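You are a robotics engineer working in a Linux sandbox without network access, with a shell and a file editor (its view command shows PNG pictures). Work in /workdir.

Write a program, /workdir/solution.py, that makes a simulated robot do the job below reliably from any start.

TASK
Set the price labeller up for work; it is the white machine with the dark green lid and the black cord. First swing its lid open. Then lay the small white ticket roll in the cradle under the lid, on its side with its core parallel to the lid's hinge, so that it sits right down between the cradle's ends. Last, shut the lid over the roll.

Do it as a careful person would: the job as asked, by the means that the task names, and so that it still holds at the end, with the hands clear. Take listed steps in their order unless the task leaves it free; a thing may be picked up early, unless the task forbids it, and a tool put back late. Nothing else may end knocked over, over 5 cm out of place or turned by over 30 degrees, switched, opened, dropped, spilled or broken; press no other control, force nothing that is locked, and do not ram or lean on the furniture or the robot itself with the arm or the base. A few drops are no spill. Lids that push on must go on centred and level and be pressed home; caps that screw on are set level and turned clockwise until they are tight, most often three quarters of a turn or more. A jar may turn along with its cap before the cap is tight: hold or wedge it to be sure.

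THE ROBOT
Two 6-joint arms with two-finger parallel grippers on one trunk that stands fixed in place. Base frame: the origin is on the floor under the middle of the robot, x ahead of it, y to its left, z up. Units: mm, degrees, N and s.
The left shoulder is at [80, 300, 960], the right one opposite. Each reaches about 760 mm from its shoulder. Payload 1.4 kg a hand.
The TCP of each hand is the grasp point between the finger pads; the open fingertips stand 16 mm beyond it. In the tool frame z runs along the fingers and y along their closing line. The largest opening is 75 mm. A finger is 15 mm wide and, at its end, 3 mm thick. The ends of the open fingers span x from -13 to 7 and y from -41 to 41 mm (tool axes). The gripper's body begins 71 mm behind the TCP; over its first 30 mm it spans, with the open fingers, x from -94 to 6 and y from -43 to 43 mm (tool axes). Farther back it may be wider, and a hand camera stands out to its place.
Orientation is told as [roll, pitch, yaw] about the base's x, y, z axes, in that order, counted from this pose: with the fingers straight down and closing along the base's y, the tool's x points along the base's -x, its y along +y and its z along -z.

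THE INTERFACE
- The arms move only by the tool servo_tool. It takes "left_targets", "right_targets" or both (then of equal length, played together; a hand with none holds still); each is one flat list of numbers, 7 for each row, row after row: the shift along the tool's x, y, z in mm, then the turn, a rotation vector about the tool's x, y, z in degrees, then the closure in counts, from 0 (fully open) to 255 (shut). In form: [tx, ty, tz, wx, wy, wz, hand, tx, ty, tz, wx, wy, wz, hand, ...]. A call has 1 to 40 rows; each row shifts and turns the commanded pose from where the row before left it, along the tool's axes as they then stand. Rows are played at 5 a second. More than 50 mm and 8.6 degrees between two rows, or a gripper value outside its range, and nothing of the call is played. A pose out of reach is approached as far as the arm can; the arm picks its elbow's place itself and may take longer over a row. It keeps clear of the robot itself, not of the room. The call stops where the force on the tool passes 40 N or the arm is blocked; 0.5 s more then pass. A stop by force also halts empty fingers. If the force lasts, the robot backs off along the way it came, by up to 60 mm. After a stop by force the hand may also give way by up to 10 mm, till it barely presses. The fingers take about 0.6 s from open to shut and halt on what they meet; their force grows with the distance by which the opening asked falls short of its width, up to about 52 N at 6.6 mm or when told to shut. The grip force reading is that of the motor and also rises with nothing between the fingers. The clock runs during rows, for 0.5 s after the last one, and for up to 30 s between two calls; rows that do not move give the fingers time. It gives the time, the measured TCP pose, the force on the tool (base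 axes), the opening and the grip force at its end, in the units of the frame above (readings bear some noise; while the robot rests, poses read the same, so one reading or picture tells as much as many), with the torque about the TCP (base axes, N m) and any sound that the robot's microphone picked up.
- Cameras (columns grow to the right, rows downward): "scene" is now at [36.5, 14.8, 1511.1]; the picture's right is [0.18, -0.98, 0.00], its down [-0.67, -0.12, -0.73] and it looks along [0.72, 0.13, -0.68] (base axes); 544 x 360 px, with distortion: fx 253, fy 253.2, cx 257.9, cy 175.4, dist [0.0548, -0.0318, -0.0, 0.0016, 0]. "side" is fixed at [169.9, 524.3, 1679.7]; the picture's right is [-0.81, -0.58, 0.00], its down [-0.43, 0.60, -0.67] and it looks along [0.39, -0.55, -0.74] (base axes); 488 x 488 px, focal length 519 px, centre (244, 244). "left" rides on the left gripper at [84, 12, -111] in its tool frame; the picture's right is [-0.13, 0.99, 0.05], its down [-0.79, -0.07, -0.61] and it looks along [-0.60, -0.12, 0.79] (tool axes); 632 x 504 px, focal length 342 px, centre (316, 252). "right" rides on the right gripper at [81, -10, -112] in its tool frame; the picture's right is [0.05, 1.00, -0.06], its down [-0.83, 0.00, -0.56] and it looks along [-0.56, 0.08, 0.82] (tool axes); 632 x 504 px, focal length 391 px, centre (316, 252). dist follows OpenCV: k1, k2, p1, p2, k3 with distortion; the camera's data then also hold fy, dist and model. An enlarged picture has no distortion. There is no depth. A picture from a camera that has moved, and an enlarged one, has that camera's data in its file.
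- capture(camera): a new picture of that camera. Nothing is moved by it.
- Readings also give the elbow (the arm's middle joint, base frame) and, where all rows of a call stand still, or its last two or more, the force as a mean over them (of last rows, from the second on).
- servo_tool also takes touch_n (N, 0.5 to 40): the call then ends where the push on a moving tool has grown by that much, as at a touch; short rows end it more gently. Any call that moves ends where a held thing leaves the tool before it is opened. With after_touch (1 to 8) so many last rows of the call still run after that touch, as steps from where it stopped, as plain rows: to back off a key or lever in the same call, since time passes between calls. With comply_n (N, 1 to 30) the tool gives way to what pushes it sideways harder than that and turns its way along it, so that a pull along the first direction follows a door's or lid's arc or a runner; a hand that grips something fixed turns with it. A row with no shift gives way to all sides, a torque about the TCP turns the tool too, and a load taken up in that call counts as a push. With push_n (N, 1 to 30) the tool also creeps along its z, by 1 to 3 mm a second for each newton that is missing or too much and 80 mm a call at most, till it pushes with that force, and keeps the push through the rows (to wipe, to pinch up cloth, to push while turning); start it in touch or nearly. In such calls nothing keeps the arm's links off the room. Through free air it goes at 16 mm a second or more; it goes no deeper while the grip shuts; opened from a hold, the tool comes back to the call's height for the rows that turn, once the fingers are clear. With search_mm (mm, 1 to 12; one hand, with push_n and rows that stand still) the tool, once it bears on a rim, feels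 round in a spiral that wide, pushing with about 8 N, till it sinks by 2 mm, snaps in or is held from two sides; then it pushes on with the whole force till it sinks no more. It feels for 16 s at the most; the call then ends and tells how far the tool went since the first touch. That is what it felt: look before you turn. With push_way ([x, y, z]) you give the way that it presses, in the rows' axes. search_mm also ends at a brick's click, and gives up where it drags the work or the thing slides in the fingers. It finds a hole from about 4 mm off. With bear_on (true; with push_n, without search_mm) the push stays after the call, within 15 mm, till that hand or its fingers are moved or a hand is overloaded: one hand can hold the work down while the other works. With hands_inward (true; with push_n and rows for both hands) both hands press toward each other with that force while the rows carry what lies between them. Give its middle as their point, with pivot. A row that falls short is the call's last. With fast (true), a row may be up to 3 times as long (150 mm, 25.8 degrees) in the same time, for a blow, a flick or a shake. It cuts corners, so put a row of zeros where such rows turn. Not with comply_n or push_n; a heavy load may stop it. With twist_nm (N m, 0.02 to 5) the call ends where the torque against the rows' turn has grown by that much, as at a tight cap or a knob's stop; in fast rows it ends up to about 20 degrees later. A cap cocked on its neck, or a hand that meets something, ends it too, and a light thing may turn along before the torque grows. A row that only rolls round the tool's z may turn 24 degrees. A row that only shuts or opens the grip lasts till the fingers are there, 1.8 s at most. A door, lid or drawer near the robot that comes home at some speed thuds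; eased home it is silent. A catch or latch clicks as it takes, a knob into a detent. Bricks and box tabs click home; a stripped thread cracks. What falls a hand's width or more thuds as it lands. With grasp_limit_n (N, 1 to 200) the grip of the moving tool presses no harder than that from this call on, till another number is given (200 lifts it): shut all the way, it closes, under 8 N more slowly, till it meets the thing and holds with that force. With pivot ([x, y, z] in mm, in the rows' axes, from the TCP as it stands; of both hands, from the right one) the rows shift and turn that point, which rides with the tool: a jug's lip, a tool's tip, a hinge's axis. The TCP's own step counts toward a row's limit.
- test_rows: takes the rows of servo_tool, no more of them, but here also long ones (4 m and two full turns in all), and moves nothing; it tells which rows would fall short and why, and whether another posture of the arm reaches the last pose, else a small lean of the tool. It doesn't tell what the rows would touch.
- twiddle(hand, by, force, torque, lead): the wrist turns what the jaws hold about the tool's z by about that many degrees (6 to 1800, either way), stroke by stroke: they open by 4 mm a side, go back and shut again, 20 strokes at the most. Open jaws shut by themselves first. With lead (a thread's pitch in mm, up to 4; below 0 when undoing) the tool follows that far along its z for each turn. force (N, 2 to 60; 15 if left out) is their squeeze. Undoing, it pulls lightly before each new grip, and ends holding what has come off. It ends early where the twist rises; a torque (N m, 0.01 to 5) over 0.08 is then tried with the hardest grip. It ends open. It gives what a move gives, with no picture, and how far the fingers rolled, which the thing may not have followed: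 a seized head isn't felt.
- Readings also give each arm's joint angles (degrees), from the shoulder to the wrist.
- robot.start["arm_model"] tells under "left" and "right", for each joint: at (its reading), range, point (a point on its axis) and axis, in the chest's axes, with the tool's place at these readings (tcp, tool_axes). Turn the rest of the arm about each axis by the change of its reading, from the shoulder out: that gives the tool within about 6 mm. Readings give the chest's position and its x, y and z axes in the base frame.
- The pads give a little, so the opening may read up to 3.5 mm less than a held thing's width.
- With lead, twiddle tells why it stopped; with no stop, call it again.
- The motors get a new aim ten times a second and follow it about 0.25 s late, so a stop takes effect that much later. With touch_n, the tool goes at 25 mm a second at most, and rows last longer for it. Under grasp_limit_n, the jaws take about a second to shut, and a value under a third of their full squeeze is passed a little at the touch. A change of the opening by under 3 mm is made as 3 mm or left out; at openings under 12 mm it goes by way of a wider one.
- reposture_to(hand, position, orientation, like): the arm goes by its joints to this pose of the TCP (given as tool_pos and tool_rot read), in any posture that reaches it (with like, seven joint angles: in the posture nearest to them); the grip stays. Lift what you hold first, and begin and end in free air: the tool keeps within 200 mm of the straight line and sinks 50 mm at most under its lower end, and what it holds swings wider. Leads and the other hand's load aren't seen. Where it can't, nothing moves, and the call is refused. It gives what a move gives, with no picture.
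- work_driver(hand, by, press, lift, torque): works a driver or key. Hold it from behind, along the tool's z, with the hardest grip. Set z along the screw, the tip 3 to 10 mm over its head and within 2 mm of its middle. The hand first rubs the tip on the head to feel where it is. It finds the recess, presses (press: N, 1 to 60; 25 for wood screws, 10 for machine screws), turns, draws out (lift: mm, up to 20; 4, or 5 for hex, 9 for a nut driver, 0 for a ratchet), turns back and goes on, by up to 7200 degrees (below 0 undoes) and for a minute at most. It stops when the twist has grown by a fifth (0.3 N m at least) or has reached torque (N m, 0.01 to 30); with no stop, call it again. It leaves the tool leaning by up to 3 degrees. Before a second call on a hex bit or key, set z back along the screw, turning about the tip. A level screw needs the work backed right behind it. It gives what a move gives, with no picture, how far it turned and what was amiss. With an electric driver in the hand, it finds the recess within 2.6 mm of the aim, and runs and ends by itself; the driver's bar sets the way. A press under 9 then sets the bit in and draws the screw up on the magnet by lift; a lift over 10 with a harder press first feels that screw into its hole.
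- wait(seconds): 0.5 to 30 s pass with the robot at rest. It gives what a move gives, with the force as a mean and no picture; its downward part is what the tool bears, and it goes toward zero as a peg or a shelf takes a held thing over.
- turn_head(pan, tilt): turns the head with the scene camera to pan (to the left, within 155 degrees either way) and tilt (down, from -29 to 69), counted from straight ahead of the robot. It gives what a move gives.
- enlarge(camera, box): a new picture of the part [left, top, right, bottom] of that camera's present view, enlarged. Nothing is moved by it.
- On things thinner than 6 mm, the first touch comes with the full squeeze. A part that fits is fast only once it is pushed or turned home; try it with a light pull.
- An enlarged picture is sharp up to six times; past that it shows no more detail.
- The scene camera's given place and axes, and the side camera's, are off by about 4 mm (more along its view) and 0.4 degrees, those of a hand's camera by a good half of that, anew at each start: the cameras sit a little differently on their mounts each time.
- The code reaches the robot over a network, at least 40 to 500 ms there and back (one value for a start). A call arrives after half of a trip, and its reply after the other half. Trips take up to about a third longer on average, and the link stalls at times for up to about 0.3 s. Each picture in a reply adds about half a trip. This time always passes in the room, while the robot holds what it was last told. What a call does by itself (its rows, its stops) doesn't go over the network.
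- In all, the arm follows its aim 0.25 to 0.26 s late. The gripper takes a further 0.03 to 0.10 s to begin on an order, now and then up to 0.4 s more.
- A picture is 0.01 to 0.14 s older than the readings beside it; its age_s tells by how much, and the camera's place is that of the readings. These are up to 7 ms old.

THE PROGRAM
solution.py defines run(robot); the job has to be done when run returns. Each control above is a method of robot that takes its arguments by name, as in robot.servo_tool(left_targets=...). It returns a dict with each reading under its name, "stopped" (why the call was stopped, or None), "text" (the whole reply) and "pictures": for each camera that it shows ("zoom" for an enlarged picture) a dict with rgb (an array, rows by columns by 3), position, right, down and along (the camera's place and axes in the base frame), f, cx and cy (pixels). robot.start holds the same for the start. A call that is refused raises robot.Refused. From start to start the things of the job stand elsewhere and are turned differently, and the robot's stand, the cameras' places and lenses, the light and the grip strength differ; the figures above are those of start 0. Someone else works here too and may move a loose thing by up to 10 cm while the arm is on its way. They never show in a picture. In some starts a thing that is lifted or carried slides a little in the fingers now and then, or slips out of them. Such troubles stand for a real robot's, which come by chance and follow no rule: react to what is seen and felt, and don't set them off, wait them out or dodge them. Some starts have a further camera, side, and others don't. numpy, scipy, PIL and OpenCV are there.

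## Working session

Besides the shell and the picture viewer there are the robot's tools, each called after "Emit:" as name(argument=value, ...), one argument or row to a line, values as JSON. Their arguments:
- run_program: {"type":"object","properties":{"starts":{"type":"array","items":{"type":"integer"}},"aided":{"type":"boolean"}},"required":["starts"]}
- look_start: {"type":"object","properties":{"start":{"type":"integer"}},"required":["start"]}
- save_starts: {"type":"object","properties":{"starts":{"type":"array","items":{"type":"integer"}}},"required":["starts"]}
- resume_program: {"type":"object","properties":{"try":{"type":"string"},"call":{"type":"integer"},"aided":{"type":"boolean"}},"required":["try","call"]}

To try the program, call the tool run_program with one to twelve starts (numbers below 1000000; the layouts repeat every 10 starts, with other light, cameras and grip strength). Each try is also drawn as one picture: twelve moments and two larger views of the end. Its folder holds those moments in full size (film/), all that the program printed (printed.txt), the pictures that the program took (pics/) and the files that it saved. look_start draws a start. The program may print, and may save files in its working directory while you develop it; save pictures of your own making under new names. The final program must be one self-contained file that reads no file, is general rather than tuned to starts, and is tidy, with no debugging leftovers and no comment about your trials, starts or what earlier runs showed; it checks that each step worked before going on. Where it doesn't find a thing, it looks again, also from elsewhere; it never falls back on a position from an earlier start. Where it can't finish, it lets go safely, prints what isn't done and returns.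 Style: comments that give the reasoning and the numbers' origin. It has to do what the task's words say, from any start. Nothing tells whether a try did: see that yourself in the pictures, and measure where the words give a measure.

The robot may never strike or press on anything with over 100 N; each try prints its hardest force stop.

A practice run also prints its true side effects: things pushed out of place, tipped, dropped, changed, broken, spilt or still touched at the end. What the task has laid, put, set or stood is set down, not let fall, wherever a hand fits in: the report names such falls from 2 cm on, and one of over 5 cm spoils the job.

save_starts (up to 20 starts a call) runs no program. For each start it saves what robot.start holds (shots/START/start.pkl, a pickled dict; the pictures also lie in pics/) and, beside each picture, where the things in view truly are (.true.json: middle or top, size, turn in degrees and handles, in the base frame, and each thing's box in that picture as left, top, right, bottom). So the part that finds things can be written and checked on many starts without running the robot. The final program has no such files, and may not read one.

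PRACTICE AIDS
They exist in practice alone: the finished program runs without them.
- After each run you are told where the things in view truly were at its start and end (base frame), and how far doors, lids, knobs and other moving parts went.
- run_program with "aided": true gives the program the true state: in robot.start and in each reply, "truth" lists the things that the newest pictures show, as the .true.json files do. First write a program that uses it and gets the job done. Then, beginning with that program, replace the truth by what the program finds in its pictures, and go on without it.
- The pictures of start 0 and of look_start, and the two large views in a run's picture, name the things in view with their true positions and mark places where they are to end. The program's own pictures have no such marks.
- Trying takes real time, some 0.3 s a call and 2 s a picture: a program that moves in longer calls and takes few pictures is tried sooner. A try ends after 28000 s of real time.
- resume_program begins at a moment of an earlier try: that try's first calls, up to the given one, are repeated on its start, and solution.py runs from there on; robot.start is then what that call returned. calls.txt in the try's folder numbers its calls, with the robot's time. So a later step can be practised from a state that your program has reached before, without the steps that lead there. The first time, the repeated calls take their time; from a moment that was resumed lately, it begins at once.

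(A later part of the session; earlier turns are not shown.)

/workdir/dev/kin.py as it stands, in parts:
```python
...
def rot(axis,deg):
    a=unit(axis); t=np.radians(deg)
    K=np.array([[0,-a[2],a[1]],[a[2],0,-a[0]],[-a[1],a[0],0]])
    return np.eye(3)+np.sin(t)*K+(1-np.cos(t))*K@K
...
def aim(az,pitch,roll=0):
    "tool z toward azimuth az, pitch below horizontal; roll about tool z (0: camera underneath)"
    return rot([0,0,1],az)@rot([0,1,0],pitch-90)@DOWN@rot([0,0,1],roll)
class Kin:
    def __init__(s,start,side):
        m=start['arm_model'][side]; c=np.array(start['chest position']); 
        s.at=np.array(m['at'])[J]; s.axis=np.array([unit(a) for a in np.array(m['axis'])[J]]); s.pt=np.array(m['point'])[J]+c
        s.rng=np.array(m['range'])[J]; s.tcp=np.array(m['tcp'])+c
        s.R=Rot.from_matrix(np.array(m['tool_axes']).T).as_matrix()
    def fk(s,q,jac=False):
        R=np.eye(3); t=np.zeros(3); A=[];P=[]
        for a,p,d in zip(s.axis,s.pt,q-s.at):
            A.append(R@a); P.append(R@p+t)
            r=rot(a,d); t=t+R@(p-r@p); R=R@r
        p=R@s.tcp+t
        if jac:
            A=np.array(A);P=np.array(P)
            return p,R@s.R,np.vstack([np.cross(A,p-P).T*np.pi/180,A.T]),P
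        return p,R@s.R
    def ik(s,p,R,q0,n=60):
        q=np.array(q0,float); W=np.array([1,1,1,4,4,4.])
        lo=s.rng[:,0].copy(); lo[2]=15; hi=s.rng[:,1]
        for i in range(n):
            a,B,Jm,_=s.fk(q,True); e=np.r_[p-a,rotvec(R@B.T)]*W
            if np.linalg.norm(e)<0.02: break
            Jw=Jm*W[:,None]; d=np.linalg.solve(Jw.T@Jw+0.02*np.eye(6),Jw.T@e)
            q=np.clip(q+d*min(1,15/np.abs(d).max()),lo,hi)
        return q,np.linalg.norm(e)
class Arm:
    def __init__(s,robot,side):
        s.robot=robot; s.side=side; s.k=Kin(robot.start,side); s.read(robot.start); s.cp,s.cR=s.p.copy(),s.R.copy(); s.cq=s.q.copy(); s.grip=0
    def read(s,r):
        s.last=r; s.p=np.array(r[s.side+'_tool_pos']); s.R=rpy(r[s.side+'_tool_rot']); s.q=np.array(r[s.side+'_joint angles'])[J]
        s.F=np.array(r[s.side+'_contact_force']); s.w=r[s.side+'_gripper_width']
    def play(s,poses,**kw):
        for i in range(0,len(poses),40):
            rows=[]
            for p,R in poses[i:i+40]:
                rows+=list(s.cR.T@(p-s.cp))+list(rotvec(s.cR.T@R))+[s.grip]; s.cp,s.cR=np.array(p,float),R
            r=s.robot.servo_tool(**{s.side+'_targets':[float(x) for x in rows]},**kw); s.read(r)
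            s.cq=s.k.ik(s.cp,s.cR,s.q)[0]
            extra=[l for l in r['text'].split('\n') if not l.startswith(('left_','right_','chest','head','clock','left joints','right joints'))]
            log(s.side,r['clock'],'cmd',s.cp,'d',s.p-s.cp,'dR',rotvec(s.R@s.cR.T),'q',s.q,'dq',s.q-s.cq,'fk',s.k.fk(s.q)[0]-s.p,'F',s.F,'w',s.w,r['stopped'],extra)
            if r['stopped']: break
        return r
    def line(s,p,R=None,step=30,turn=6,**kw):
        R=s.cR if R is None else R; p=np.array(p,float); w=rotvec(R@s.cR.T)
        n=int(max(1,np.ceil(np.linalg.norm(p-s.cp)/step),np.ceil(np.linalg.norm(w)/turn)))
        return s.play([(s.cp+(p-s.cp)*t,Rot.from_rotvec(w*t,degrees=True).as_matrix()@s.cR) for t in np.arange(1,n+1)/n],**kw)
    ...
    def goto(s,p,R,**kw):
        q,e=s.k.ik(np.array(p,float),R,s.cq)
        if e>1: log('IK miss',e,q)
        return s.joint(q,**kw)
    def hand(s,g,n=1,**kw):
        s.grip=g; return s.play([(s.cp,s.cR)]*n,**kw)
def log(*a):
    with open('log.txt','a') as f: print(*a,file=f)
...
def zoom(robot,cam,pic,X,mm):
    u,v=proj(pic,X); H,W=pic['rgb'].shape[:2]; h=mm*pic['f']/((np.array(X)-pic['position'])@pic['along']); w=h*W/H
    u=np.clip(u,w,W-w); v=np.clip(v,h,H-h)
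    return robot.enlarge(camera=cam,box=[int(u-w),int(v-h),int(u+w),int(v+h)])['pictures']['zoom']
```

```bash
cd /workdir; cat > dev/mont.py <<'EOF'
import sys, glob
from PIL import Image, ImageDraw
cols=int(sys.argv[1]); sc=float(sys.argv[2]); fs=sys.argv[3:]
ims=[Image.open(f).convert('RGB') for f in fs]
w=int(max(i.size[0] for i in ims)*sc); h=int(max(i.size[1] for i in ims)*sc)
W=Image.new('RGB',(w*cols,h*((len(ims)+cols-1)//cols)))
for i,(f,im) in enumerate(zip(fs,ims)):
    im=im.resize((int(im.size[0]*sc),int(im.size[1]*sc)),Image.LANCZOS); ImageDraw.Draw(im).text((3,3),f.replace('runs/','').replace('pics/','')[-32:],fill=(255,0,0)); W.paste(im,((i%cols)*w,(i//cols)*h))
W.save('/workdir/tmp/z.png')
EOF
cat runs/004_start0/log.txt | cut -c1-330; python3 dev/mont.py 3 1 runs/004_start0/pics/*zoom.png
```

```text
left 1.2 cmd [397.2 302.4 976. ] d [-2.2  0.2 -7.1] dR [0.  0.9 0. ] q [-0.3 24.6 77.2 78.9 90.2 -0.3] dq [-0.   0.3  1.3 -0.7  0.  -0. ] fk [ 0.2 -0.  -0. ] F [-5.6 -0.3 -2.9] w 75.1 None []
left 4.0 cmd [ 520.  220. 1120.] d [ 1.5  0.2 -4.2] dR [0.5 0.6 0. ] q [ 14.1  -2.  101.6  11.7 103.4   4.6] dq [ 0.   0.6 -0.1  0.2  0.2 -0.3] fk [-0.1  0.1 -0.5] F [ 6.5 -2.2  3.3] w 75.1 None []
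left 5.0 cmd [ 520.  220. 1120.] d [ 1.4 -0.7 -4.5] dR [ 0.5  0.7 -0.1] q [ 14.2  -2.  101.6  11.7 103.4   4.7] dq [ 0.1  0.6 -0.1  0.2  0.2 -0.2] fk [-0.1  0.1 -0.2] F [ 2.6 -0.4  1. ] w 75.1 None []
left 8.2 cmd [ 450.   60. 1150.] d [-1.2 -1.9  3.2] dR [ 0.2 -1.1  0.2] q [10.9 19.1 76.7 26.4 19.1 28.1] dq [ 0.3 -0.6  0.1 -0.6  0.6  0. ] fk [0.3 0.1 0.3] F [ 3.9 -0.1  3.6] w 75.1 None []
left 9.8 cmd [ 450.   60. 1150.] d [-2.3 -1.6  2.9] dR [ 0.1 -0.5 -0. ] q [10.9 19.2 76.7 26.9 18.8 28.1] dq [ 0.3 -0.5  0.1 -0.1  0.3  0. ] fk [ 0.2 -0.1 -0.3] F [-2.9 -0.3 -1.5] w 0.0 None []
left 13.6 cmd [ 450.   60. 1150.] d [ 2.3  1.7 -2.4] dR [ 0.   0.7 -0. ] q [ 13.5   4.2  95.4  19.9  20.9 -77.2] dq [-0.4  0.7 -0.6  0.8 -0.4 -0.3] fk [ 0.1  0.2 -0. ] F [4.2 0.2 1.3] w 0.0 None []
left 15.1 cmd [ 450.   60. 1150.] d [ 1.8  1.9 -2.8] dR [ 0.1  0.8 -0. ] q [ 13.5   4.1  95.6  19.9  20.9 -77.2] dq [-0.4  0.6 -0.4  0.8 -0.4 -0.3] fk [-0.   0.1 -0.3] F [3.7 0.2 0.7] w 74.8 None []
left 19.2 cmd [ 600.  330. 1040.] d [-2.  -1.5  8. ] dR [ 0.4 -0.6 -0.4] q [ -4.2  11.9 107.5 -15.   85.7  -1.6] dq [ 0.2 -1.  -0.1  0.4 -0.1 -0.5] fk [ 0.3 -0.2 -0. ] F [1.1 0.8 3.7] w 74.8 None []
left 20.7 cmd [ 700.  330. 1000.] d [-2.   1.6  5. ] dR [ 0.5 -0.7 -0.1] q [ -3.6  35.7  83.6 -15.   86.6  -1.4] dq [-0.1 -0.8  0.8 -0.8 -0.  -0.5] fk [ 0.2 -0.2 -0.2] F [-11.2  -0.5  -0.2] w 74.8 None []
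left 21.7 cmd [ 760.  330. 1000.] d [0.4 0.9 7.3] dR [ 0.6 -0.9 -0.1] q [-3.1 51.7 55.6 -3.2 87.  -1.3] dq [ 0.  -0.4  0.  -0.5  0.  -0.5] fk [ 0.2 -0.6 -0.4] F [-14.2   0.5  -1.2] w 74.8 None []
left 22.4 cmd [ 790.  330. 1000.] d [-0.8  4.3  4.3] dR [ 0.6 -0.7  0.1] q [-3.3 64.4 32.1  7.7 87.2 -1.3] dq [-0.3 -1.1  1.9 -1.6  0.1 -0.5] fk [0.4 0.7 0.1] F [-15.3  -0.4  -2.8] w 74.8 None []
left 23.2 cmd [ 805.  330. 1000.] d [-9.8  0.   8.2] dR [ 0.6 -1.1 -0.2] q [-2.9 69.5 21.5 13.  87.2 -1.3] dq [-0.  -8.1  6.5 -7.4 -0.  -0.6] fk [-0.1  0.1 -0.8] F [-6.1  0.1  0.3] w 74.8 None ['left hand out of reach, approached as far as the arm can: row 1 (row 1: the arm is stretched; short by 10.0 mm and 0.0 degrees)']
left 24.0 cmd [ 815.  330. 1000.] d [-18.8  -0.1   6.6] dR [ 0.6 -1.  -0.1] q [-2.9 71.2 18.3 14.6 87.3 -1.3] dq [-0.1 -9.7  3.3 -8.5 -0.  -0.6] fk [-0.2  0.6 -0.6] F [-0.7  0.5  0.9] w 74.8 None ['left hand out of reach, approached as far as the arm can: row 1 (row 1: the arm is stretched; short by 9.0 mm and 0.0 degrees)']
left 24.7 cmd [ 822.  330. 1000.] d [-25.8   0.    6.4] dR [ 0.6 -1.  -0.1] q [-2.9 71.2 18.2 14.6 87.2 -1.3] dq [ -0.1 -10.7   3.2  -9.8  -0.2  -0.6] fk [-0.1  0.2  0.5] F [-2.1  0.   1.1] w 74.8 None ['left hand out of reach, approached as far as the arm can: row 1 (row 1: the arm is stretched; short by 8.0 mm and 0.0 degrees)
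left 25.5 cmd [ 828.  330. 1000.] d [-31.8   0.    6.4] dR [ 0.6 -1.  -0.1] q [-2.9 71.2 18.2 14.6 87.2 -1.3] dq [ -0.1 -11.9   3.2 -11.   -0.2  -0.6] fk [-0.1  0.2  0.5] F [-1.4  0.8  1.5] w 74.8 None ['left hand out of reach, approached as far as the arm can: row 1 (row 1: the arm is stretched; short by 6.0 mm and 0.0 degrees)
left 26.3 cmd [ 834.  330. 1000.] d [-38.   -0.3   5.1] dR [ 0.6 -0.8 -0.2] q [-2.8 71.4 18.  14.7 87.2 -1.3] dq [ -0.1 -12.7   3.  -12.2  -0.2  -0.6] fk [ 0.3 -0.8  0.5] F [-3.8  0.   0.6] w 74.8 None ['left hand out of reach, approached as far as the arm can: row 1 (row 1: the arm is stretched; short by 7.0 mm and 0.0 degrees)
left 27.0 cmd [ 840.  330. 1000.] d [-44.   -0.3   5.2] dR [ 0.6 -0.8 -0.2] q [-2.8 71.4 18.  14.7 87.2 -1.3] dq [ -0.1 -13.6   3.  -13.4  -0.3  -0.7] fk [ 0.3 -0.8  0.4] F [-3.3  0.1 -0.1] w 74.8 None ['left hand out of reach, approached as far as the arm can: row 1 (row 1: the arm is stretched; short by 6.0 mm and 0.0 degrees)
left 28.9 cmd [ 700.  330. 1000.] d [-43.6  -1.7 -13.3] dR [0.4 1.  0.1] q [ -3.5  28.4  98.  -20.4  87.   -1.3] dq [-0.  -8.1 15.2 -6.2  0.4 -0.4] fk [ 0.1  0.5 -0.1] F [10.5  1.2 -0.7] w 74.8 None []
left 29.9 cmd [ 700.  330. 1000.] d [-44.3  -1.8 -13.1] dR [0.4 1.  0.1] q [ -3.5  28.3  98.1 -20.4  87.   -1.3] dq [-0.  -8.2 15.3 -6.2  0.4 -0.4] fk [ 0.4  0.6 -0.1] F [4.6 0.1 0.2] w 74.8 None []
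```

View /workdir/tmp/z.png

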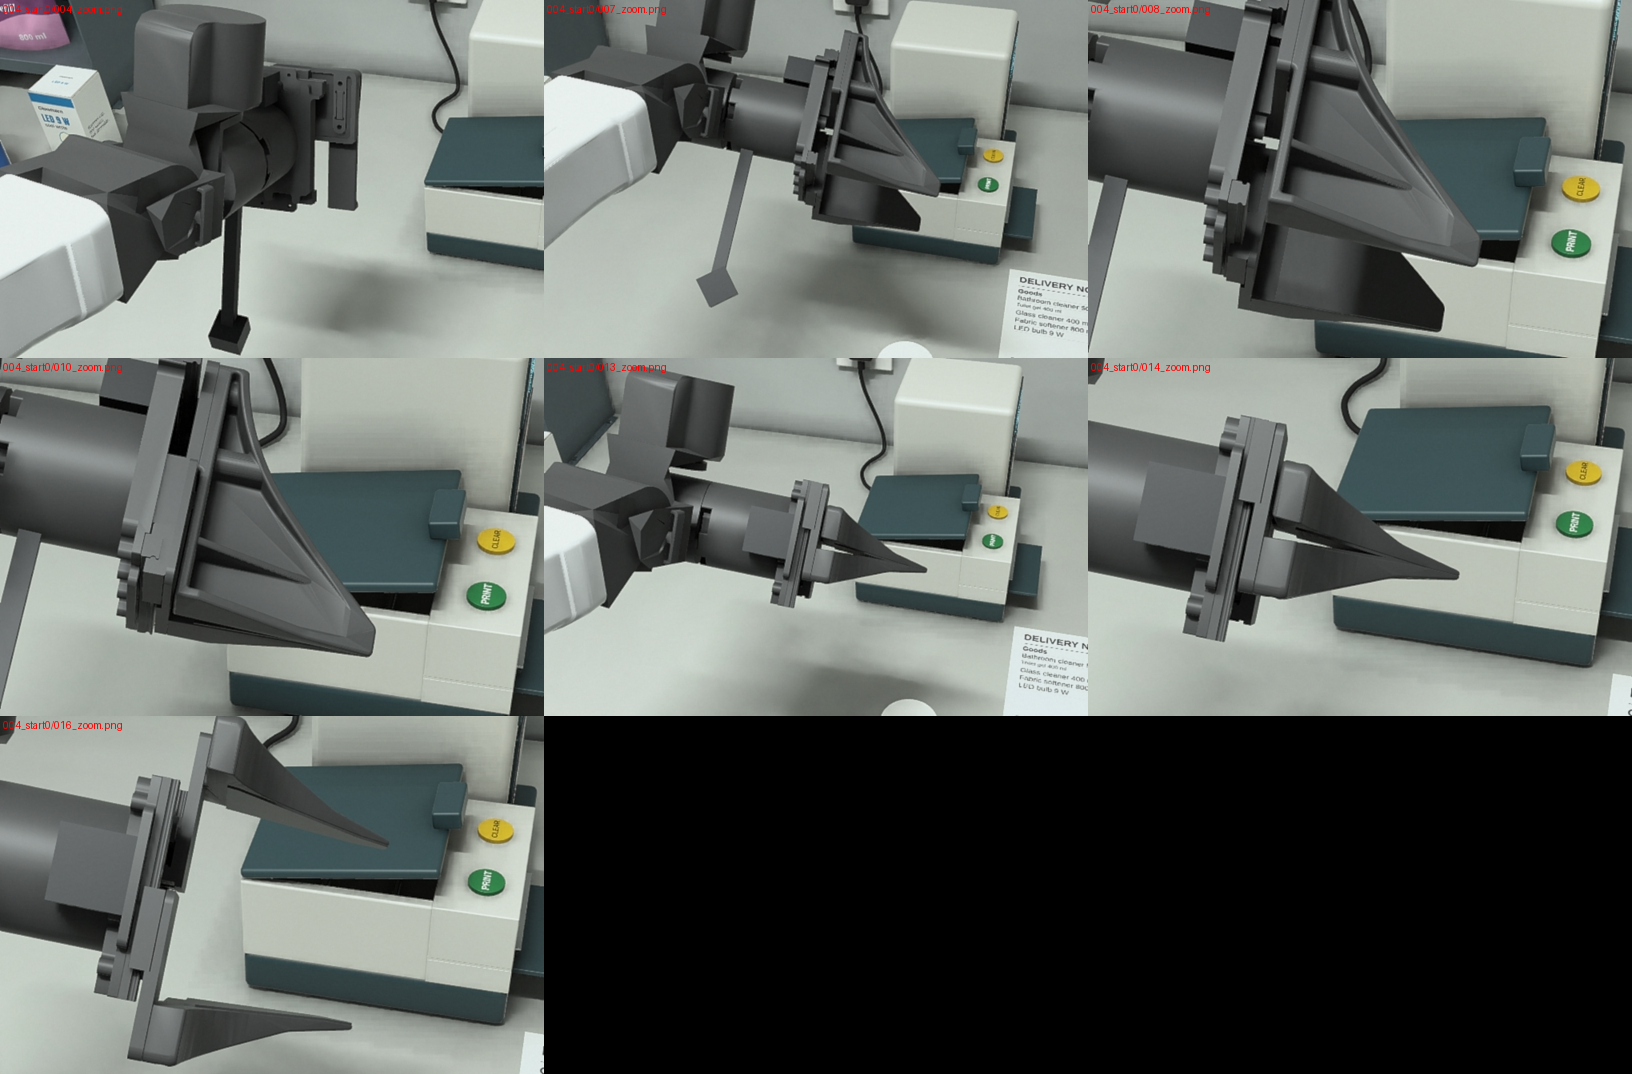

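```bash
cd /workdir; sed -i "s/'dq',s.q-s.cq,'fk',s.k.fk(s.q)\[0\]-s.p,//" dev/kin.py; cat > dev/p2.py <<'EOF'
def run(robot):
    s=robot.start
    T={t['name']:t for t in s['truth']}
    L=Arm(robot,'left'); sc=s['pictures']['scene']; sd=s['pictures']['side']
    l=T['labeller roll lid']; a=-np.array(l['axis']); yaw=np.degrees(np.arctan2(a[1],a[0])); M=rot([0,0,1],yaw); O=np.array(l['pivot'])
    W=lambda *x:O+M@np.array(x,float)
    zoom(robot,'scene',sc,W(30,-90,0),170)
    zoom(robot,'scene',sc,W(0,-90,-20),105)
    zoom(robot,'side',sd,W(0,-90,-20),130)
    L.line(L.cp+[0,0,90])
    L.goto([520,220,1100],aim(0,40))
    for pos,az,pitch in (((-110,-125,14),-5,37),((-110,-125,90),-10,55),((-110,-40,120),-10,60)):
        L.goto(W(*pos),aim(yaw+az,pitch))
        L.hand(0,2)
        r=robot.capture(camera='left'); p=r['pictures']['left']
        log([t for t in r['truth'] if 'label' in t['name']])
        zoom(robot,'left',p,W(0,-125,0),60)
EOF
cat dev/kin.py dev/p2.py > solution.py
```

```text
(no output)
```

Emit:
run_program(
  starts=[7],
  aided=true,
)

```text
start 7: the program ran to its end; ended at 17 s after 17 calls; force stops 0; side effects: none; picture: runs/005_start7/film.png
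truly, at the start (base frame, mm): labeller roll lid middle [789.0, 267.0, 967.0], turned to -0.0 degrees (shut 0.0, open 105.0); ticket roll middle [501.0, 182.0, 890.0], turned -177.0 degrees; right bench drawer middle [491.0, 276.0, 742.0], slid to 0.0 (shut 0.0, open 330.0); delivery note middle [682.0, 24.0, 861.0], turned -84.0 degrees; print key middle [768.0, 178.0, 963.0], slid to -0.0 (shut 0.0, open 2.0); clear key middle [823.0, 183.0, 963.0], slid to -0.0 (shut 0.0, open 2.0)
truly, at the end (base frame, mm): labeller roll lid middle [789.0, 267.0, 967.0], turned to -0.0 degrees (shut 0.0, open 105.0); ticket roll middle [501.0, 182.0, 890.0], turned -177.0 degrees; right bench drawer middle [491.0, 276.0, 742.0], slid to 0.0 (shut 0.0, open 330.0); print key middle [768.0, 178.0, 963.0], slid to -0.0 (shut 0.0, open 2.0); delivery note middle [682.0, 24.0, 861.0], turned -84.0 degrees; clear key middle [823.0, 183.0, 963.0], slid to -0.0 (shut 0.0, open 2.0); price labeller middle [853.0, 235.0, 969.0], turned 6.0 degrees; ink pad middle [857.0, 15.0, 869.0], turned -115.0 degrees; price labeller cord middle [1006.0, 403.0, 899.0]
truly, parts that move: labeller roll lid turns from 0 (shut) to 105 (open) degrees: -0 at the start, -0 to -0 on the way, -0 at the end; right bench drawer slides from 0 (shut) to 330 (open) mm: 0 at the start, 0 to 0 on the way, 0 at the end; print key slides from 0 (shut) to 2 (open) mm: -0 at the start, -0 to -0 on the way, -0 at the end; clear key slides from 0 (shut) to 2 (open) mm: -0 at the start, -0 to -0 on the way, -0 at the end; surface spray trigger turns from 0 (shut) to 20 (open) degrees: -0 at the start, -0 to -0 on the way, -0 at the end
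```

```bash
cd /workdir; d=$(ls -d runs/*|tail -1); cat $d/log.txt | cut -c1-600|tail -5; python3 dev/mont.py 3 1 $(ls $d/pics/*.png | grep -v 000_)
```

```text
[{'name': 'labeller roll lid', 'centre': [789.0, 267.0, 967.0], 'handles': [[795.0, 207.0, 978.0]], 'moves': 'turns', 'axis': [-0.99, -0.1, 0.0], 'pivot': [782.0, 334.0, 966.0], 'now': -0.0, 'shut_open': [0.0, 105.0]}, {'name': 'price labeller', 'centre': [853.0, 235.0, 969.0], 'size': [240.0, 215.0, 215.0], 'yaw': 6.0, 'tilt': 0, 'foot_top_z': [861.0, 1076.0]}, {'name': 'price labeller cord', 'centre': [1006.0, 403.0, 899.0], 'corners': [[1050.0, 402.0, 893.0], [1050.0, 436.0, 995.0], [911.0, 351.0, 881.0], [911.0, 351.0, 881.0]], 'top_z': 1001.0}]
IK miss 318.7005405144982 [ 1.4 77.6 15.  88.  88.6 -2.4]
left 14.7 cmd [538.8 286.3 825.9] d [ 62.6 -61.1  57.1] dR [ -8.3 -19.   -4.2] q [ 5.4 71.5 13.9 75.5 81.5 -1.4] F [ 0.2 -9.9 11.2] w 73.9 None []
left 15.9 cmd [538.8 286.3 825.9] d [ 62.6 -61.   56.9] dR [ -8.4 -19.   -4.1] q [ 5.4 71.5 13.9 75.5 81.5 -1.4] F [-0.1 -9.3 10.8] w 74.1 None []
[{'name': 'labeller roll lid', 'centre': [789.0, 267.0, 967.0], 'handles': [[795.0, 207.0, 978.0]], 'moves': 'turns', 'axis': [-0.99, -0.1, 0.0], 'pivot': [782.0, 334.0, 966.0], 'now': -0.0, 'shut_open': [0.0, 105.0]}, {'name': 'price labeller', 'centre': [853.0, 235.0, 969.0], 'size': [240.0, 215.0, 215.0], 'yaw': 6.0, 'tilt': 0, 'foot_top_z': [861.0, 1076.0]}, {'name': 'price labeller cord', 'centre': [1006.0, 403.0, 899.0], 'corners': [[1050.0, 402.0, 893.0], [1050.0, 436.0, 995.0], [911.0, 351.0, 881.0], [911.0, 351.0, 881.0]], 'top_z': 1001.0}]
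```

View /workdir/tmp/z.png

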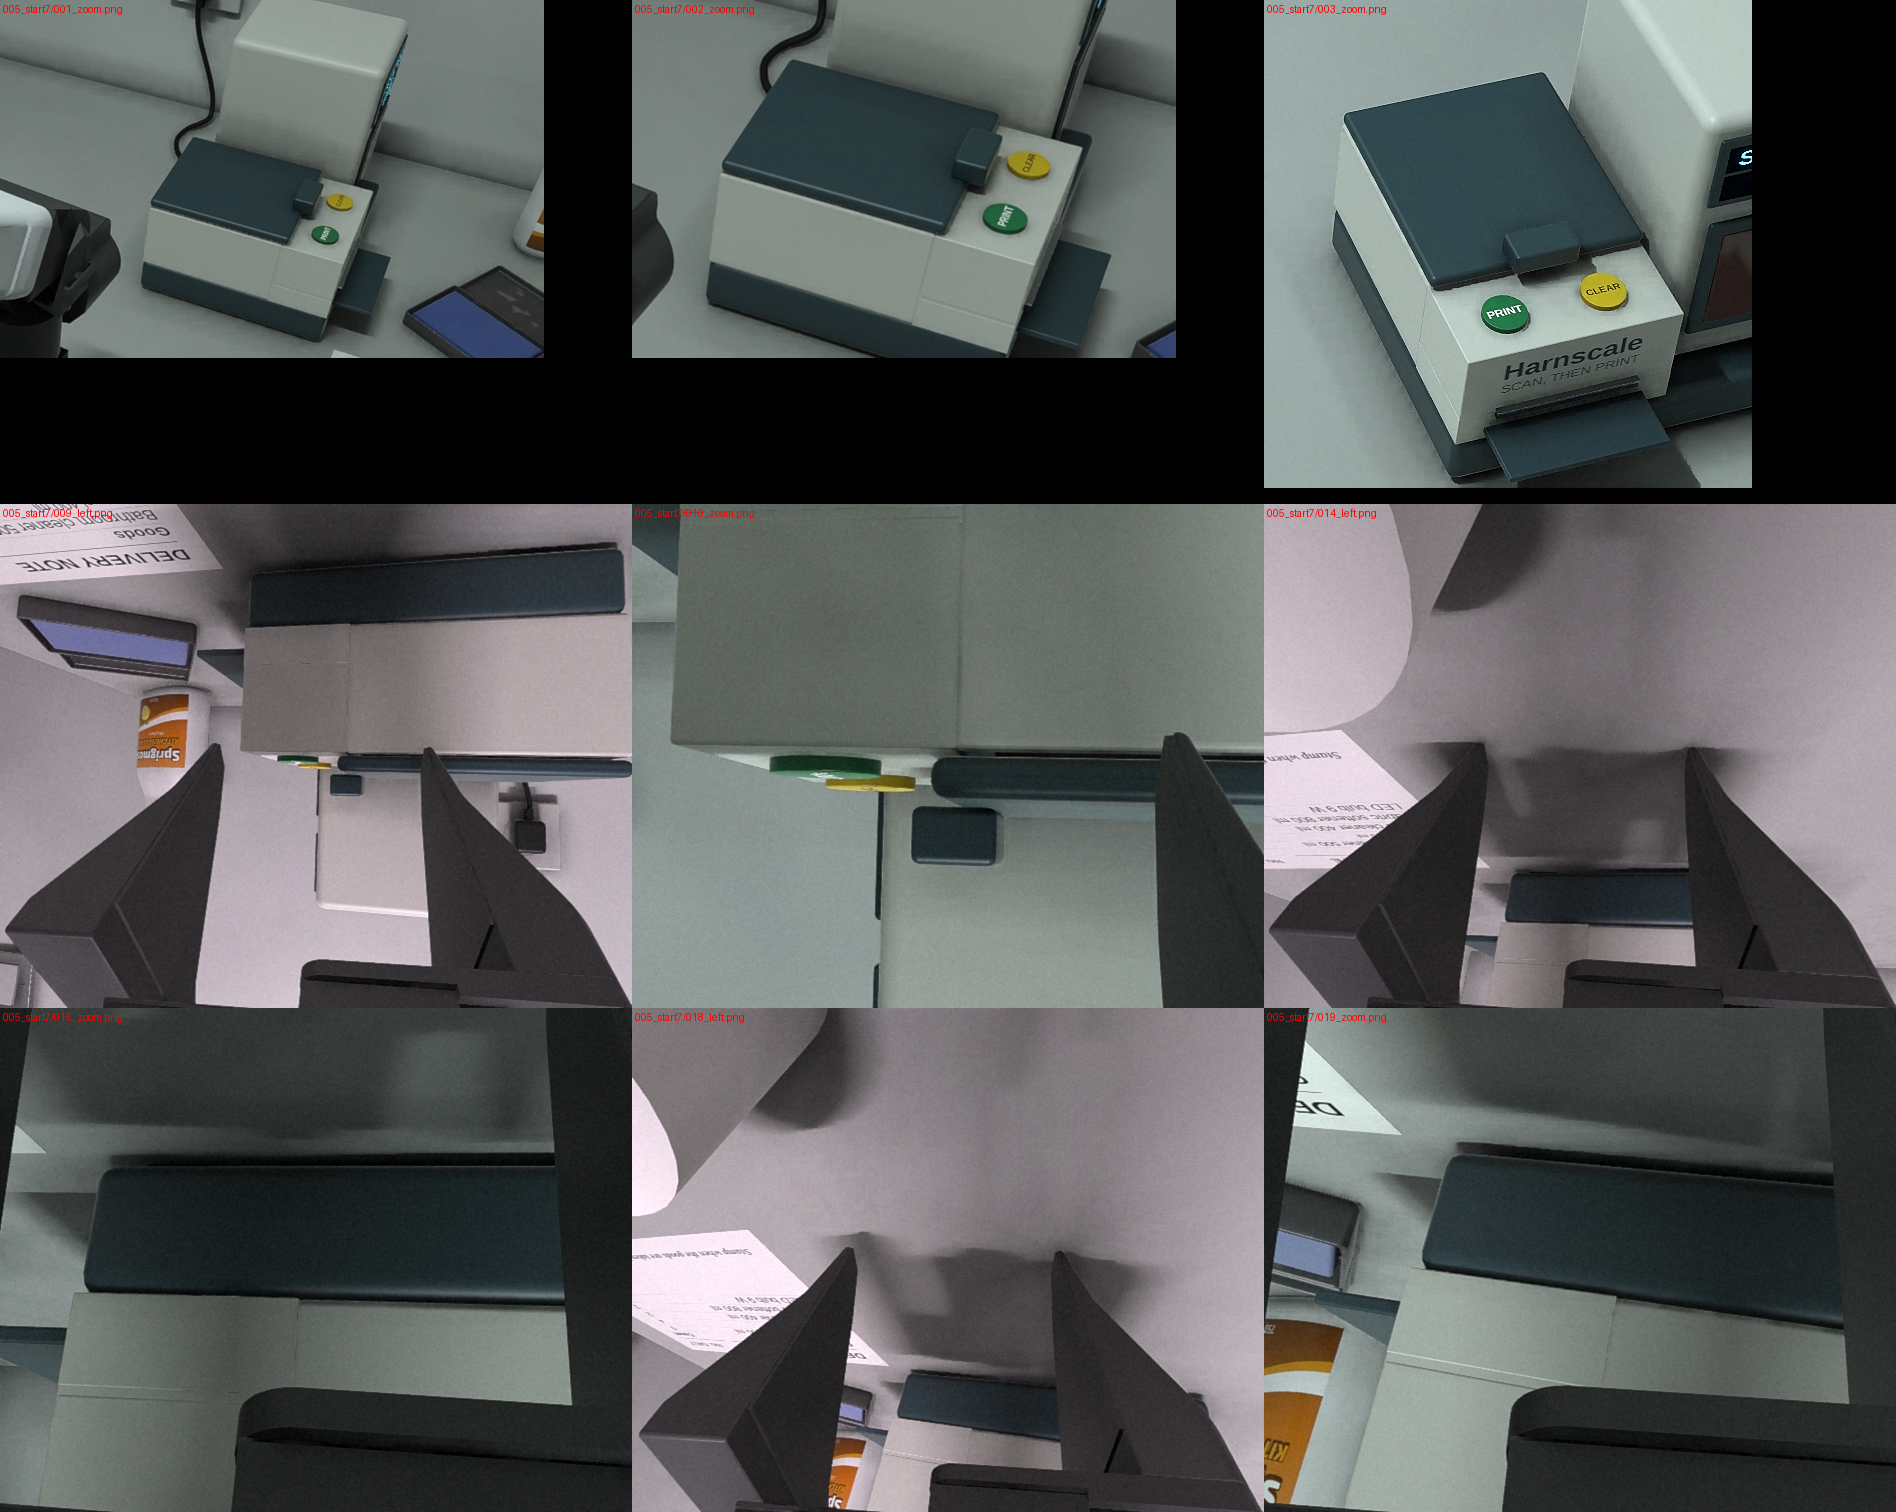

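```bash
cd /workdir; python3 - <<'EOF'
import sys; sys.path.insert(0,'dev')
from kin import *
np.set_printoptions(precision=2)
for i in (0,1,5):
  s=pickle.load(open(f'shots/{i}/start.pkl','rb'))
  for side in ('left','right'):
    k=Kin(s,side)
    p,R,Jm,P=k.fk(np.array([0,0,90,0,90,0.]),True)
    print(side,p,P.tolist() and ' '.join(str(x) for x in P),np.round(R,3).tolist(), np.round(Jm[3:].T).tolist() if i==0 else '')
EOF
```

```text
left [ 565.37  300.02 1239.93] [ 60.1 300.  919. ] [ 80.1  300.01 959.9 ] [  80.08  299.97 1223.85] [ 325.11  299.97 1283.92] [ 399.15  299.99 1323.38] [ 434.42  300.04 1283.86] [[0.0, -0.0, 1.0], [-0.0, 1.0, 0.0], [-1.0, -0.0, 0.0]] [[0.0, 0.0, -1.0], [-0.0, 1.0, 0.0], [-0.0, 1.0, 0.0], [-0.0, 1.0, 0.0], [0.0, 0.0, 1.0], [-1.0, -0.0, -0.0]]
right [ 565.42 -299.99 1239.9 ] [  60.1 -300.   919. ] [  80.1  -300.02  959.9 ] [  80.06 -300.   1223.85] [ 325.08 -300.   1283.94] [ 399.14 -300.02 1323.43] [ 434.38 -299.98 1283.88] [[0.0, 0.0, 1.0], [0.0, 1.0, -0.0], [-1.0, 0.0, 0.0]] [[0.0, 0.0, 1.0], [-0.0, 1.0, 0.0], [-0.0, 1.0, -0.0], [-0.0, 1.0, -0.0], [0.0, 0.0, -1.0], [1.0, -0.0, 0.0]]
left [ 565.28  300.12 1240.02] [ 59.9 300.1 919.2] [ 79.91 300.09 960.1 ] [  79.88  300.06 1224.11] [ 324.93  300.08 1284.13] [ 398.95  300.12 1323.57] [ 434.24  300.03 1284.1 ] [[-0.0, -0.0, 1.0], [0.0, 1.0, 0.0], [-1.0, 0.0, -0.0]] 
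right [ 565.23 -299.88 1240.04] [  59.9 -299.9  919.2] [  79.93 -299.88  960.1 ] [  79.89 -299.92 1224.11] [ 324.93 -299.85 1284.05] [ 398.92 -299.88 1323.53] [ 434.23 -299.83 1284.05] [[-0.0, -0.0, 1.0], [-0.0, 1.0, 0.0], [-1.0, -0.0, -0.0]] 
left [ 565.36  300.   1239.78] [ 60.1 300.  918.9] [ 80.1 300.  959.8] [  80.15  299.93 1223.84] [ 325.08  299.95 1283.77] [ 399.11  299.95 1323.3 ] [ 434.38  300.   1283.76] [[-0.0, 0.0, 1.0], [-0.0, 1.0, -0.0], [-1.0, -0.0, -0.0]] 
right [ 565.36 -300.09 1239.81] [  60.1 -300.   918.9] [  80.1  -300.01  959.8 ] [  80.07 -299.99 1223.84] [ 325.08 -300.04 1283.79] [ 399.07 -300.07 1323.26] [ 434.39 -300.06 1283.83] [[0.0, 0.0, 1.0], [-0.0, 1.0, -0.0], [-1.0, -0.0, 0.0]] 
```

```bash
cd /workdir; python3 - <<'EOF'
src=open('dev/kin.py').read()
a=src.index('class Kin:'); b=src.index('class Arm:')
new='''X,Y,Z=np.eye(3)
AHEAD=np.array([[0,0,1.],[0,1,0],[-1,0,0]])
class Kin:
    def __init__(s,start,side):
        s.sg=1 if side=='left' else -1; s.base=np.array([60,300*s.sg,960.])
    def canon(s,q):
        q=np.array(q)[J]; return np.array([-s.sg*q[0],q[1],q[2],q[3],s.sg*(q[4]-90),-s.sg*q[5]])
    def fk(s,q,pts=False):
        R=rot(Z,q[0]); p=s.base+R@[20,0,0]; P=[p]
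        R=R@rot(Y,q[1]); p=p+R@[0,0,264]; P.append(p)
        R=R@rot(Y,q[2]-90); p=p+R@[245,0,60]; P.append(p)
        R=R@rot(Y,q[3]); p=p+R@[74,0,0]; P.append(p)
        R=R@rot(Z,q[4])@rot(X,q[5]); p=p+R@[166.4,0,-44]
        return (p,R@AHEAD,P) if pts else (p,R@AHEAD)
    def ik(s,p,R,q0=None):
        "joints and spare reach (mm; negative: out of reach)"
        w=np.asarray(p,float)-R@[44,0,166.4]-s.base
        az=np.degrees(np.arctan2(w[1],w[0]))
        pitch,yaw,roll=Rot.from_matrix(rot(Z,-az)@R@AHEAD.T).as_euler('YZX',degrees=True)
        r=np.hypot(w[0],w[1])-20-74*np.cos(np.radians(pitch)); h=w[2]+74*np.sin(np.radians(pitch))
        d=np.hypot(r,h); a,b=264,np.hypot(245,60)
        bend=np.arccos(np.clip((d*d-a*a-b*b)/(2*a*b),-1,1))
        q2=np.degrees(np.arctan2(r,h)-np.arctan2(b*np.sin(bend),a+b*np.cos(bend))); q3=np.degrees(bend+np.arctan2(60,245))
        q=np.array([az,q2,q3,pitch-q2-q3+90,yaw,roll])
        return q,min(515.5-d,4*(88-abs(q[3])),4*(88-abs(yaw)),4*(118-abs(roll)))
'''
src=src[:a]+new+src[b:]
src=src.replace("s.q=np.array(r[s.side+'_joint angles'])[J]","s.q=s.k.canon(r[s.side+'_joint angles'])")
src=src.replace("if e>1: log('IK miss',e,q)","if e<0: raise RuntimeError(f'IK miss {e} {q}')")
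open('dev/kin.py','w').write(src)
EOF
cat > dev/p3.py <<'EOF'
def run(robot):
    s=robot.start
    T={t['name']:t for t in s['truth']}
    L=Arm(robot,'left'); sc=s['pictures']['scene']; sd=s['pictures']['side']
    l=T['labeller roll lid']; a=-np.array(l['axis']); yaw=np.degrees(np.arctan2(a[1],a[0])); M=rot([0,0,1],yaw); O=np.array(l['pivot'])
    W=lambda *x:O+M@np.array(x,float)
    def lid(a,x,y,z): return O+M@rot(X,-a)@np.array([x,y,z],float)
    def tool(a): return M@rot(X,-a)@aim(0,10)
    def now():
        r=robot.capture(camera='left'); log('   lid',[t.get('now',t['centre']) for t in r['truth'] if t['name'] in('labeller roll lid','price labeller')]); return r['pictures']['left']
    a0=l['now']
    L.line(L.cp+[0,0,90])
    L.goto([520,220,1120],aim(0,20)); L.grip=80
    L.goto(lid(a0,-70,-127.5,50),tool(a0))
    L.line(lid(a0,-10,-127.5,40)); now()
    zoom(robot,'scene',sc,W(0,-90,0),105)
    L.line(lid(a0,-10,-127.5,10),step=10); now()
    zoom(robot,'scene',sc,W(0,-90,0),105)
    L.hand(255); now()
    for a1 in range(int(a0)+15,121,15):
        a1=min(a1,110)
        L.play([(lid(a,-10,-127.5,14),tool(a)) for a in np.linspace(a0,a1,6)[1:]]); a0=a1; now()
    zoom(robot,'scene',sc,W(0,-40,30),140)
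    L.hand(80)
    L.line(L.cp-M@[130,0,0])
    zoom(robot,'scene',sc,W(0,-70,-20),90)
    zoom(robot,'side',sd,W(0,-70,-20),100)
    L.goto(W(-100,-68,130),aim(yaw,25,-110)); now()
    L.goto(W(-200,68,130),aim(yaw,25,0)); 
    zoom(robot,'scene',sc,W(0,-70,-20),90)
    zoom(robot,'side',sd,W(0,-70,-20),100)
EOF
cat dev/kin.py dev/p3.py > solution.py
```

```text
(no output)
```

Emit:
run_program(
  starts=[8],
  aided=true,
)

```text
start 8: the program ran to its end; ended at 32 s after 37 calls; force stops 0; side effects: none; picture: runs/006_start8/film.png
truly, at the start (base frame, mm): labeller roll lid middle [764.0, 235.0, 960.0], turned to -0.0 degrees (shut 0.0, open 105.0); ticket roll middle [486.0, 123.0, 883.0], turned 112.0 degrees; right bench drawer middle [467.0, 253.0, 735.0], slid to 0.0 (shut 0.0, open 330.0); print key middle [741.0, 147.0, 956.0], slid to -0.0 (shut 0.0, open 2.0); delivery note middle [650.0, -4.0, 854.0], turned -86.0 degrees; clear key middle [796.0, 151.0, 956.0], slid to -0.0 (shut 0.0, open 2.0)
truly, at the end (base frame, mm): labeller roll lid middle [762.0, 236.0, 960.0], turned to -0.0 degrees (shut 0.0, open 105.0); ticket roll middle [486.0, 123.0, 883.0], turned 112.0 degrees; print key middle [737.0, 148.0, 956.0], slid to -0.0 (shut 0.0, open 2.0); clear key middle [792.0, 151.0, 956.0], slid to -0.0 (shut 0.0, open 2.0); price labeller middle [824.0, 201.0, 962.0], turned 3.0 degrees; right bench drawer middle [467.0, 253.0, 735.0], slid to 0.0 (shut 0.0, open 330.0); delivery note middle [650.0, -4.0, 854.0], turned -86.0 degrees
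truly, parts that move: labeller roll lid turns from 0 (shut) to 105 (open) degrees: -0 at the start, -0 to 0.1 on the way, -0 at the end; right bench drawer slides from 0 (shut) to 330 (open) mm: 0 at the start, 0 to 0 on the way, 0 at the end; print key slides from 0 (shut) to 2 (open) mm: -0 at the start, -0 to -0 on the way, -0 at the end; clear key slides from 0 (shut) to 2 (open) mm: -0 at the start, -0 to -0 on the way, -0 at the end; surface spray trigger turns from 0 (shut) to 20 (open) degrees: -0 at the start, -0 to -0 on the way, -0 at the end
```

```bash
cd /workdir; d=$(ls -d runs/*|tail -1); cat $d/log.txt | cut -c1-300; python3 dev/mont.py 5 0.6 $(ls $d/pics/*.png | grep -v 000_)
```

```text
left 1.2 cmd [397.4 299.2 974.5] d [-0.8 -1.1 -5.2] dR [ 0.   0.9 -0.2] q [-0.5 25.1 76.4 79.4  0.3  0.3] F [ 0.6 -0.1 -3. ] w 74.9 None []
left 4.0 cmd [ 520.  220. 1120.] d [-0.1 -1.  -3.4] dR [ 0.3  0.7 -0.3] q [-14.2  -2.3 101.6  11.9  13.1  -4.7] F [ 0.7  1.  -0.8] w 74.9 None []
left 5.8 cmd [ 698.1  170.9 1009. ] d [-4.8  2.8 -2.7] dR [-0.1  0.8  0. ] q [-16.   38.3  82.1 -18.9  19.6  -4. ] F [-8.2  2.7 -1.1] w 50.9 None []
left 7.0 cmd [757.9 175.1 999. ] d [-4.4 -3.4  5.5] dR [-0.4 -0.5  0.1] q [-14.5  53.2  57.3 -10.5  18.3  -3.7] F [-11.9   3.2  -2.2] w 50.9 None []
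   lid [-0.0, [827.0, 202.0, 962.0]]
left 8.4 cmd [757.9 175.1 969. ] d [-0.6 -1.9 11.5] dR [-0.5 -0.7  0.1] q [-14.3  55.3  59.1 -14.5  18.1  -3.6] F [ 3.5 -1.7  3.6] w 50.9 None []
   lid [-0.0, [827.0, 202.0, 962.0]]
left 9.9 cmd [757.9 175.1 969. ] d [-0.3  1.4 11.4] dR [ 0.5 -0.8  0.4] q [-14.1  55.3  59.4 -15.   18.3  -2.6] F [ 1.2 -2.2  2.1] w 18.6 None []
   lid [0.0, [827.0, 202.0, 962.0]]
left 11.7 cmd [ 757.4  183.1 1005.5] d [  0.4  -4.5 -21.3] dR [ 4.6  1.2 -0.4] q [-12.3  54.1  59.5 -12.5  13.8 -13.2] F [ 6.6 -4.  -3.9] w 20.1 None []
   lid [0.1, [827.0, 202.0, 962.0]]
left 13.4 cmd [ 756.2  199.1 1034.9] d [ -0.3 -14.9 -45.9] dR [ 2.9  3.8 -2.6] q [ -9.1  52.4  60.8 -10.6   5.9 -28.9] F [16.  -4.9 -5.6] w 21.3 None []
   lid [0.1, [825.0, 202.0, 962.0]]
left 14.6 cmd [ 754.6  222.2 1059.1] d [  1.3 -11.2 -10.5] dR [8.2 0.5 0.2] q [ -6.1  47.7  61.  -10.7   4.3 -37.7] F [ 2.1  0.5 -0.9] w 0.0 stopped in row 3 (left hand): the held thing left the tool; the commanded pose is now the measured one ['stopped in row 3 (left hand): the held thing left the 
   lid [-0.0, [824.0, 201.0, 962.0]]
left 16.3 cmd [ 752.6  250.8 1076.4] d [  2.3 -16.4 -18.8] dR [ 8.7  1.8 -0.1] q [ -2.2  46.7  62.8 -12.1  -1.6 -51.6] F [ 6.7 -2.2 -1.7] w 0.0 None []
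   lid [-0.0, [824.0, 201.0, 962.0]]
left 18.0 cmd [ 750.4  282.9 1085.8] d [  3.  -16.  -11.7] dR [8.6 1.5 0.1] q [  2.3  46.   64.9 -16.   -7.3 -66.1] F [ 6.6 -1.  -0.5] w 0.0 None []
   lid [-0.0, [824.0, 201.0, 962.0]]
left 19.8 cmd [ 748.   316.3 1086.5] d [  1.7 -16.8  -3.3] dR [8.6 1.3 0.3] q [  6.4  46.   68.  -21.7 -12.  -81.2] F [ 4.3 -0.1  0.7] w 0.0 None []
   lid [-0.0, [824.0, 201.0, 962.0]]
left 21.7 cmd [ 745.8  348.7 1078.5] d [ -1.7 -15.4  16.2] dR [8.7 0.  0.2] q [ 10.2  46.7  70.4 -28.8 -16.  -96.6] F [-9.  -2.8  1.2] w 0.0 None []
   lid [-0.0, [824.0, 201.0, 962.0]]
left 23.4 cmd [ 745.1  358.9 1074. ] d [ -0.1 -15.8  19.2] dR [8.7 0.2 0.4] q [  11.    47.8   70.4  -30.7  -16.4 -101.8] F [5.6 0.6 1.9] w 0.0 None []
   lid [-0.0, [824.0, 201.0, 962.0]]
left 24.7 cmd [ 745.1  358.9 1074. ] d [ -0.1 -15.4  19.2] dR [8.6 0.1 0.4] q [  11.    47.8   70.4  -30.8  -16.4 -101.8] F [ 0.7 -0.8  2.5] w 51.3 None []
left 26.3 cmd [ 615.4  349.8 1074. ] d [  3. -16.   2.] dR [8.5 1.4 0.5] q [  13.    23.2  114.3  -48.7  -18.3 -101.8] F [ 6.8  2.4 -0.6] w 51.3 None []
left 28.2 cmd [ 664.   228.2 1089. ] d [ -1.2 -13.7  -3.8] dR [8.5 0.  0.1] q [  -8.2   24.5   84.5    6.    14.8 -107.6] F [-7.6  1.3 -3.1] w 51.3 None []
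   lid [-0.0, [824.0, 201.0, 962.0]]
left 32.1 cmd [ 554.7  356.9 1089. ] d [  4.2 -18.5   7.4] dR [8.2 0.8 0.5] q [ 1.9  6.6 93.9 14.6  5.8  6.4] F [ 2.  -0.1 -0.8] w 51.3 None []
```

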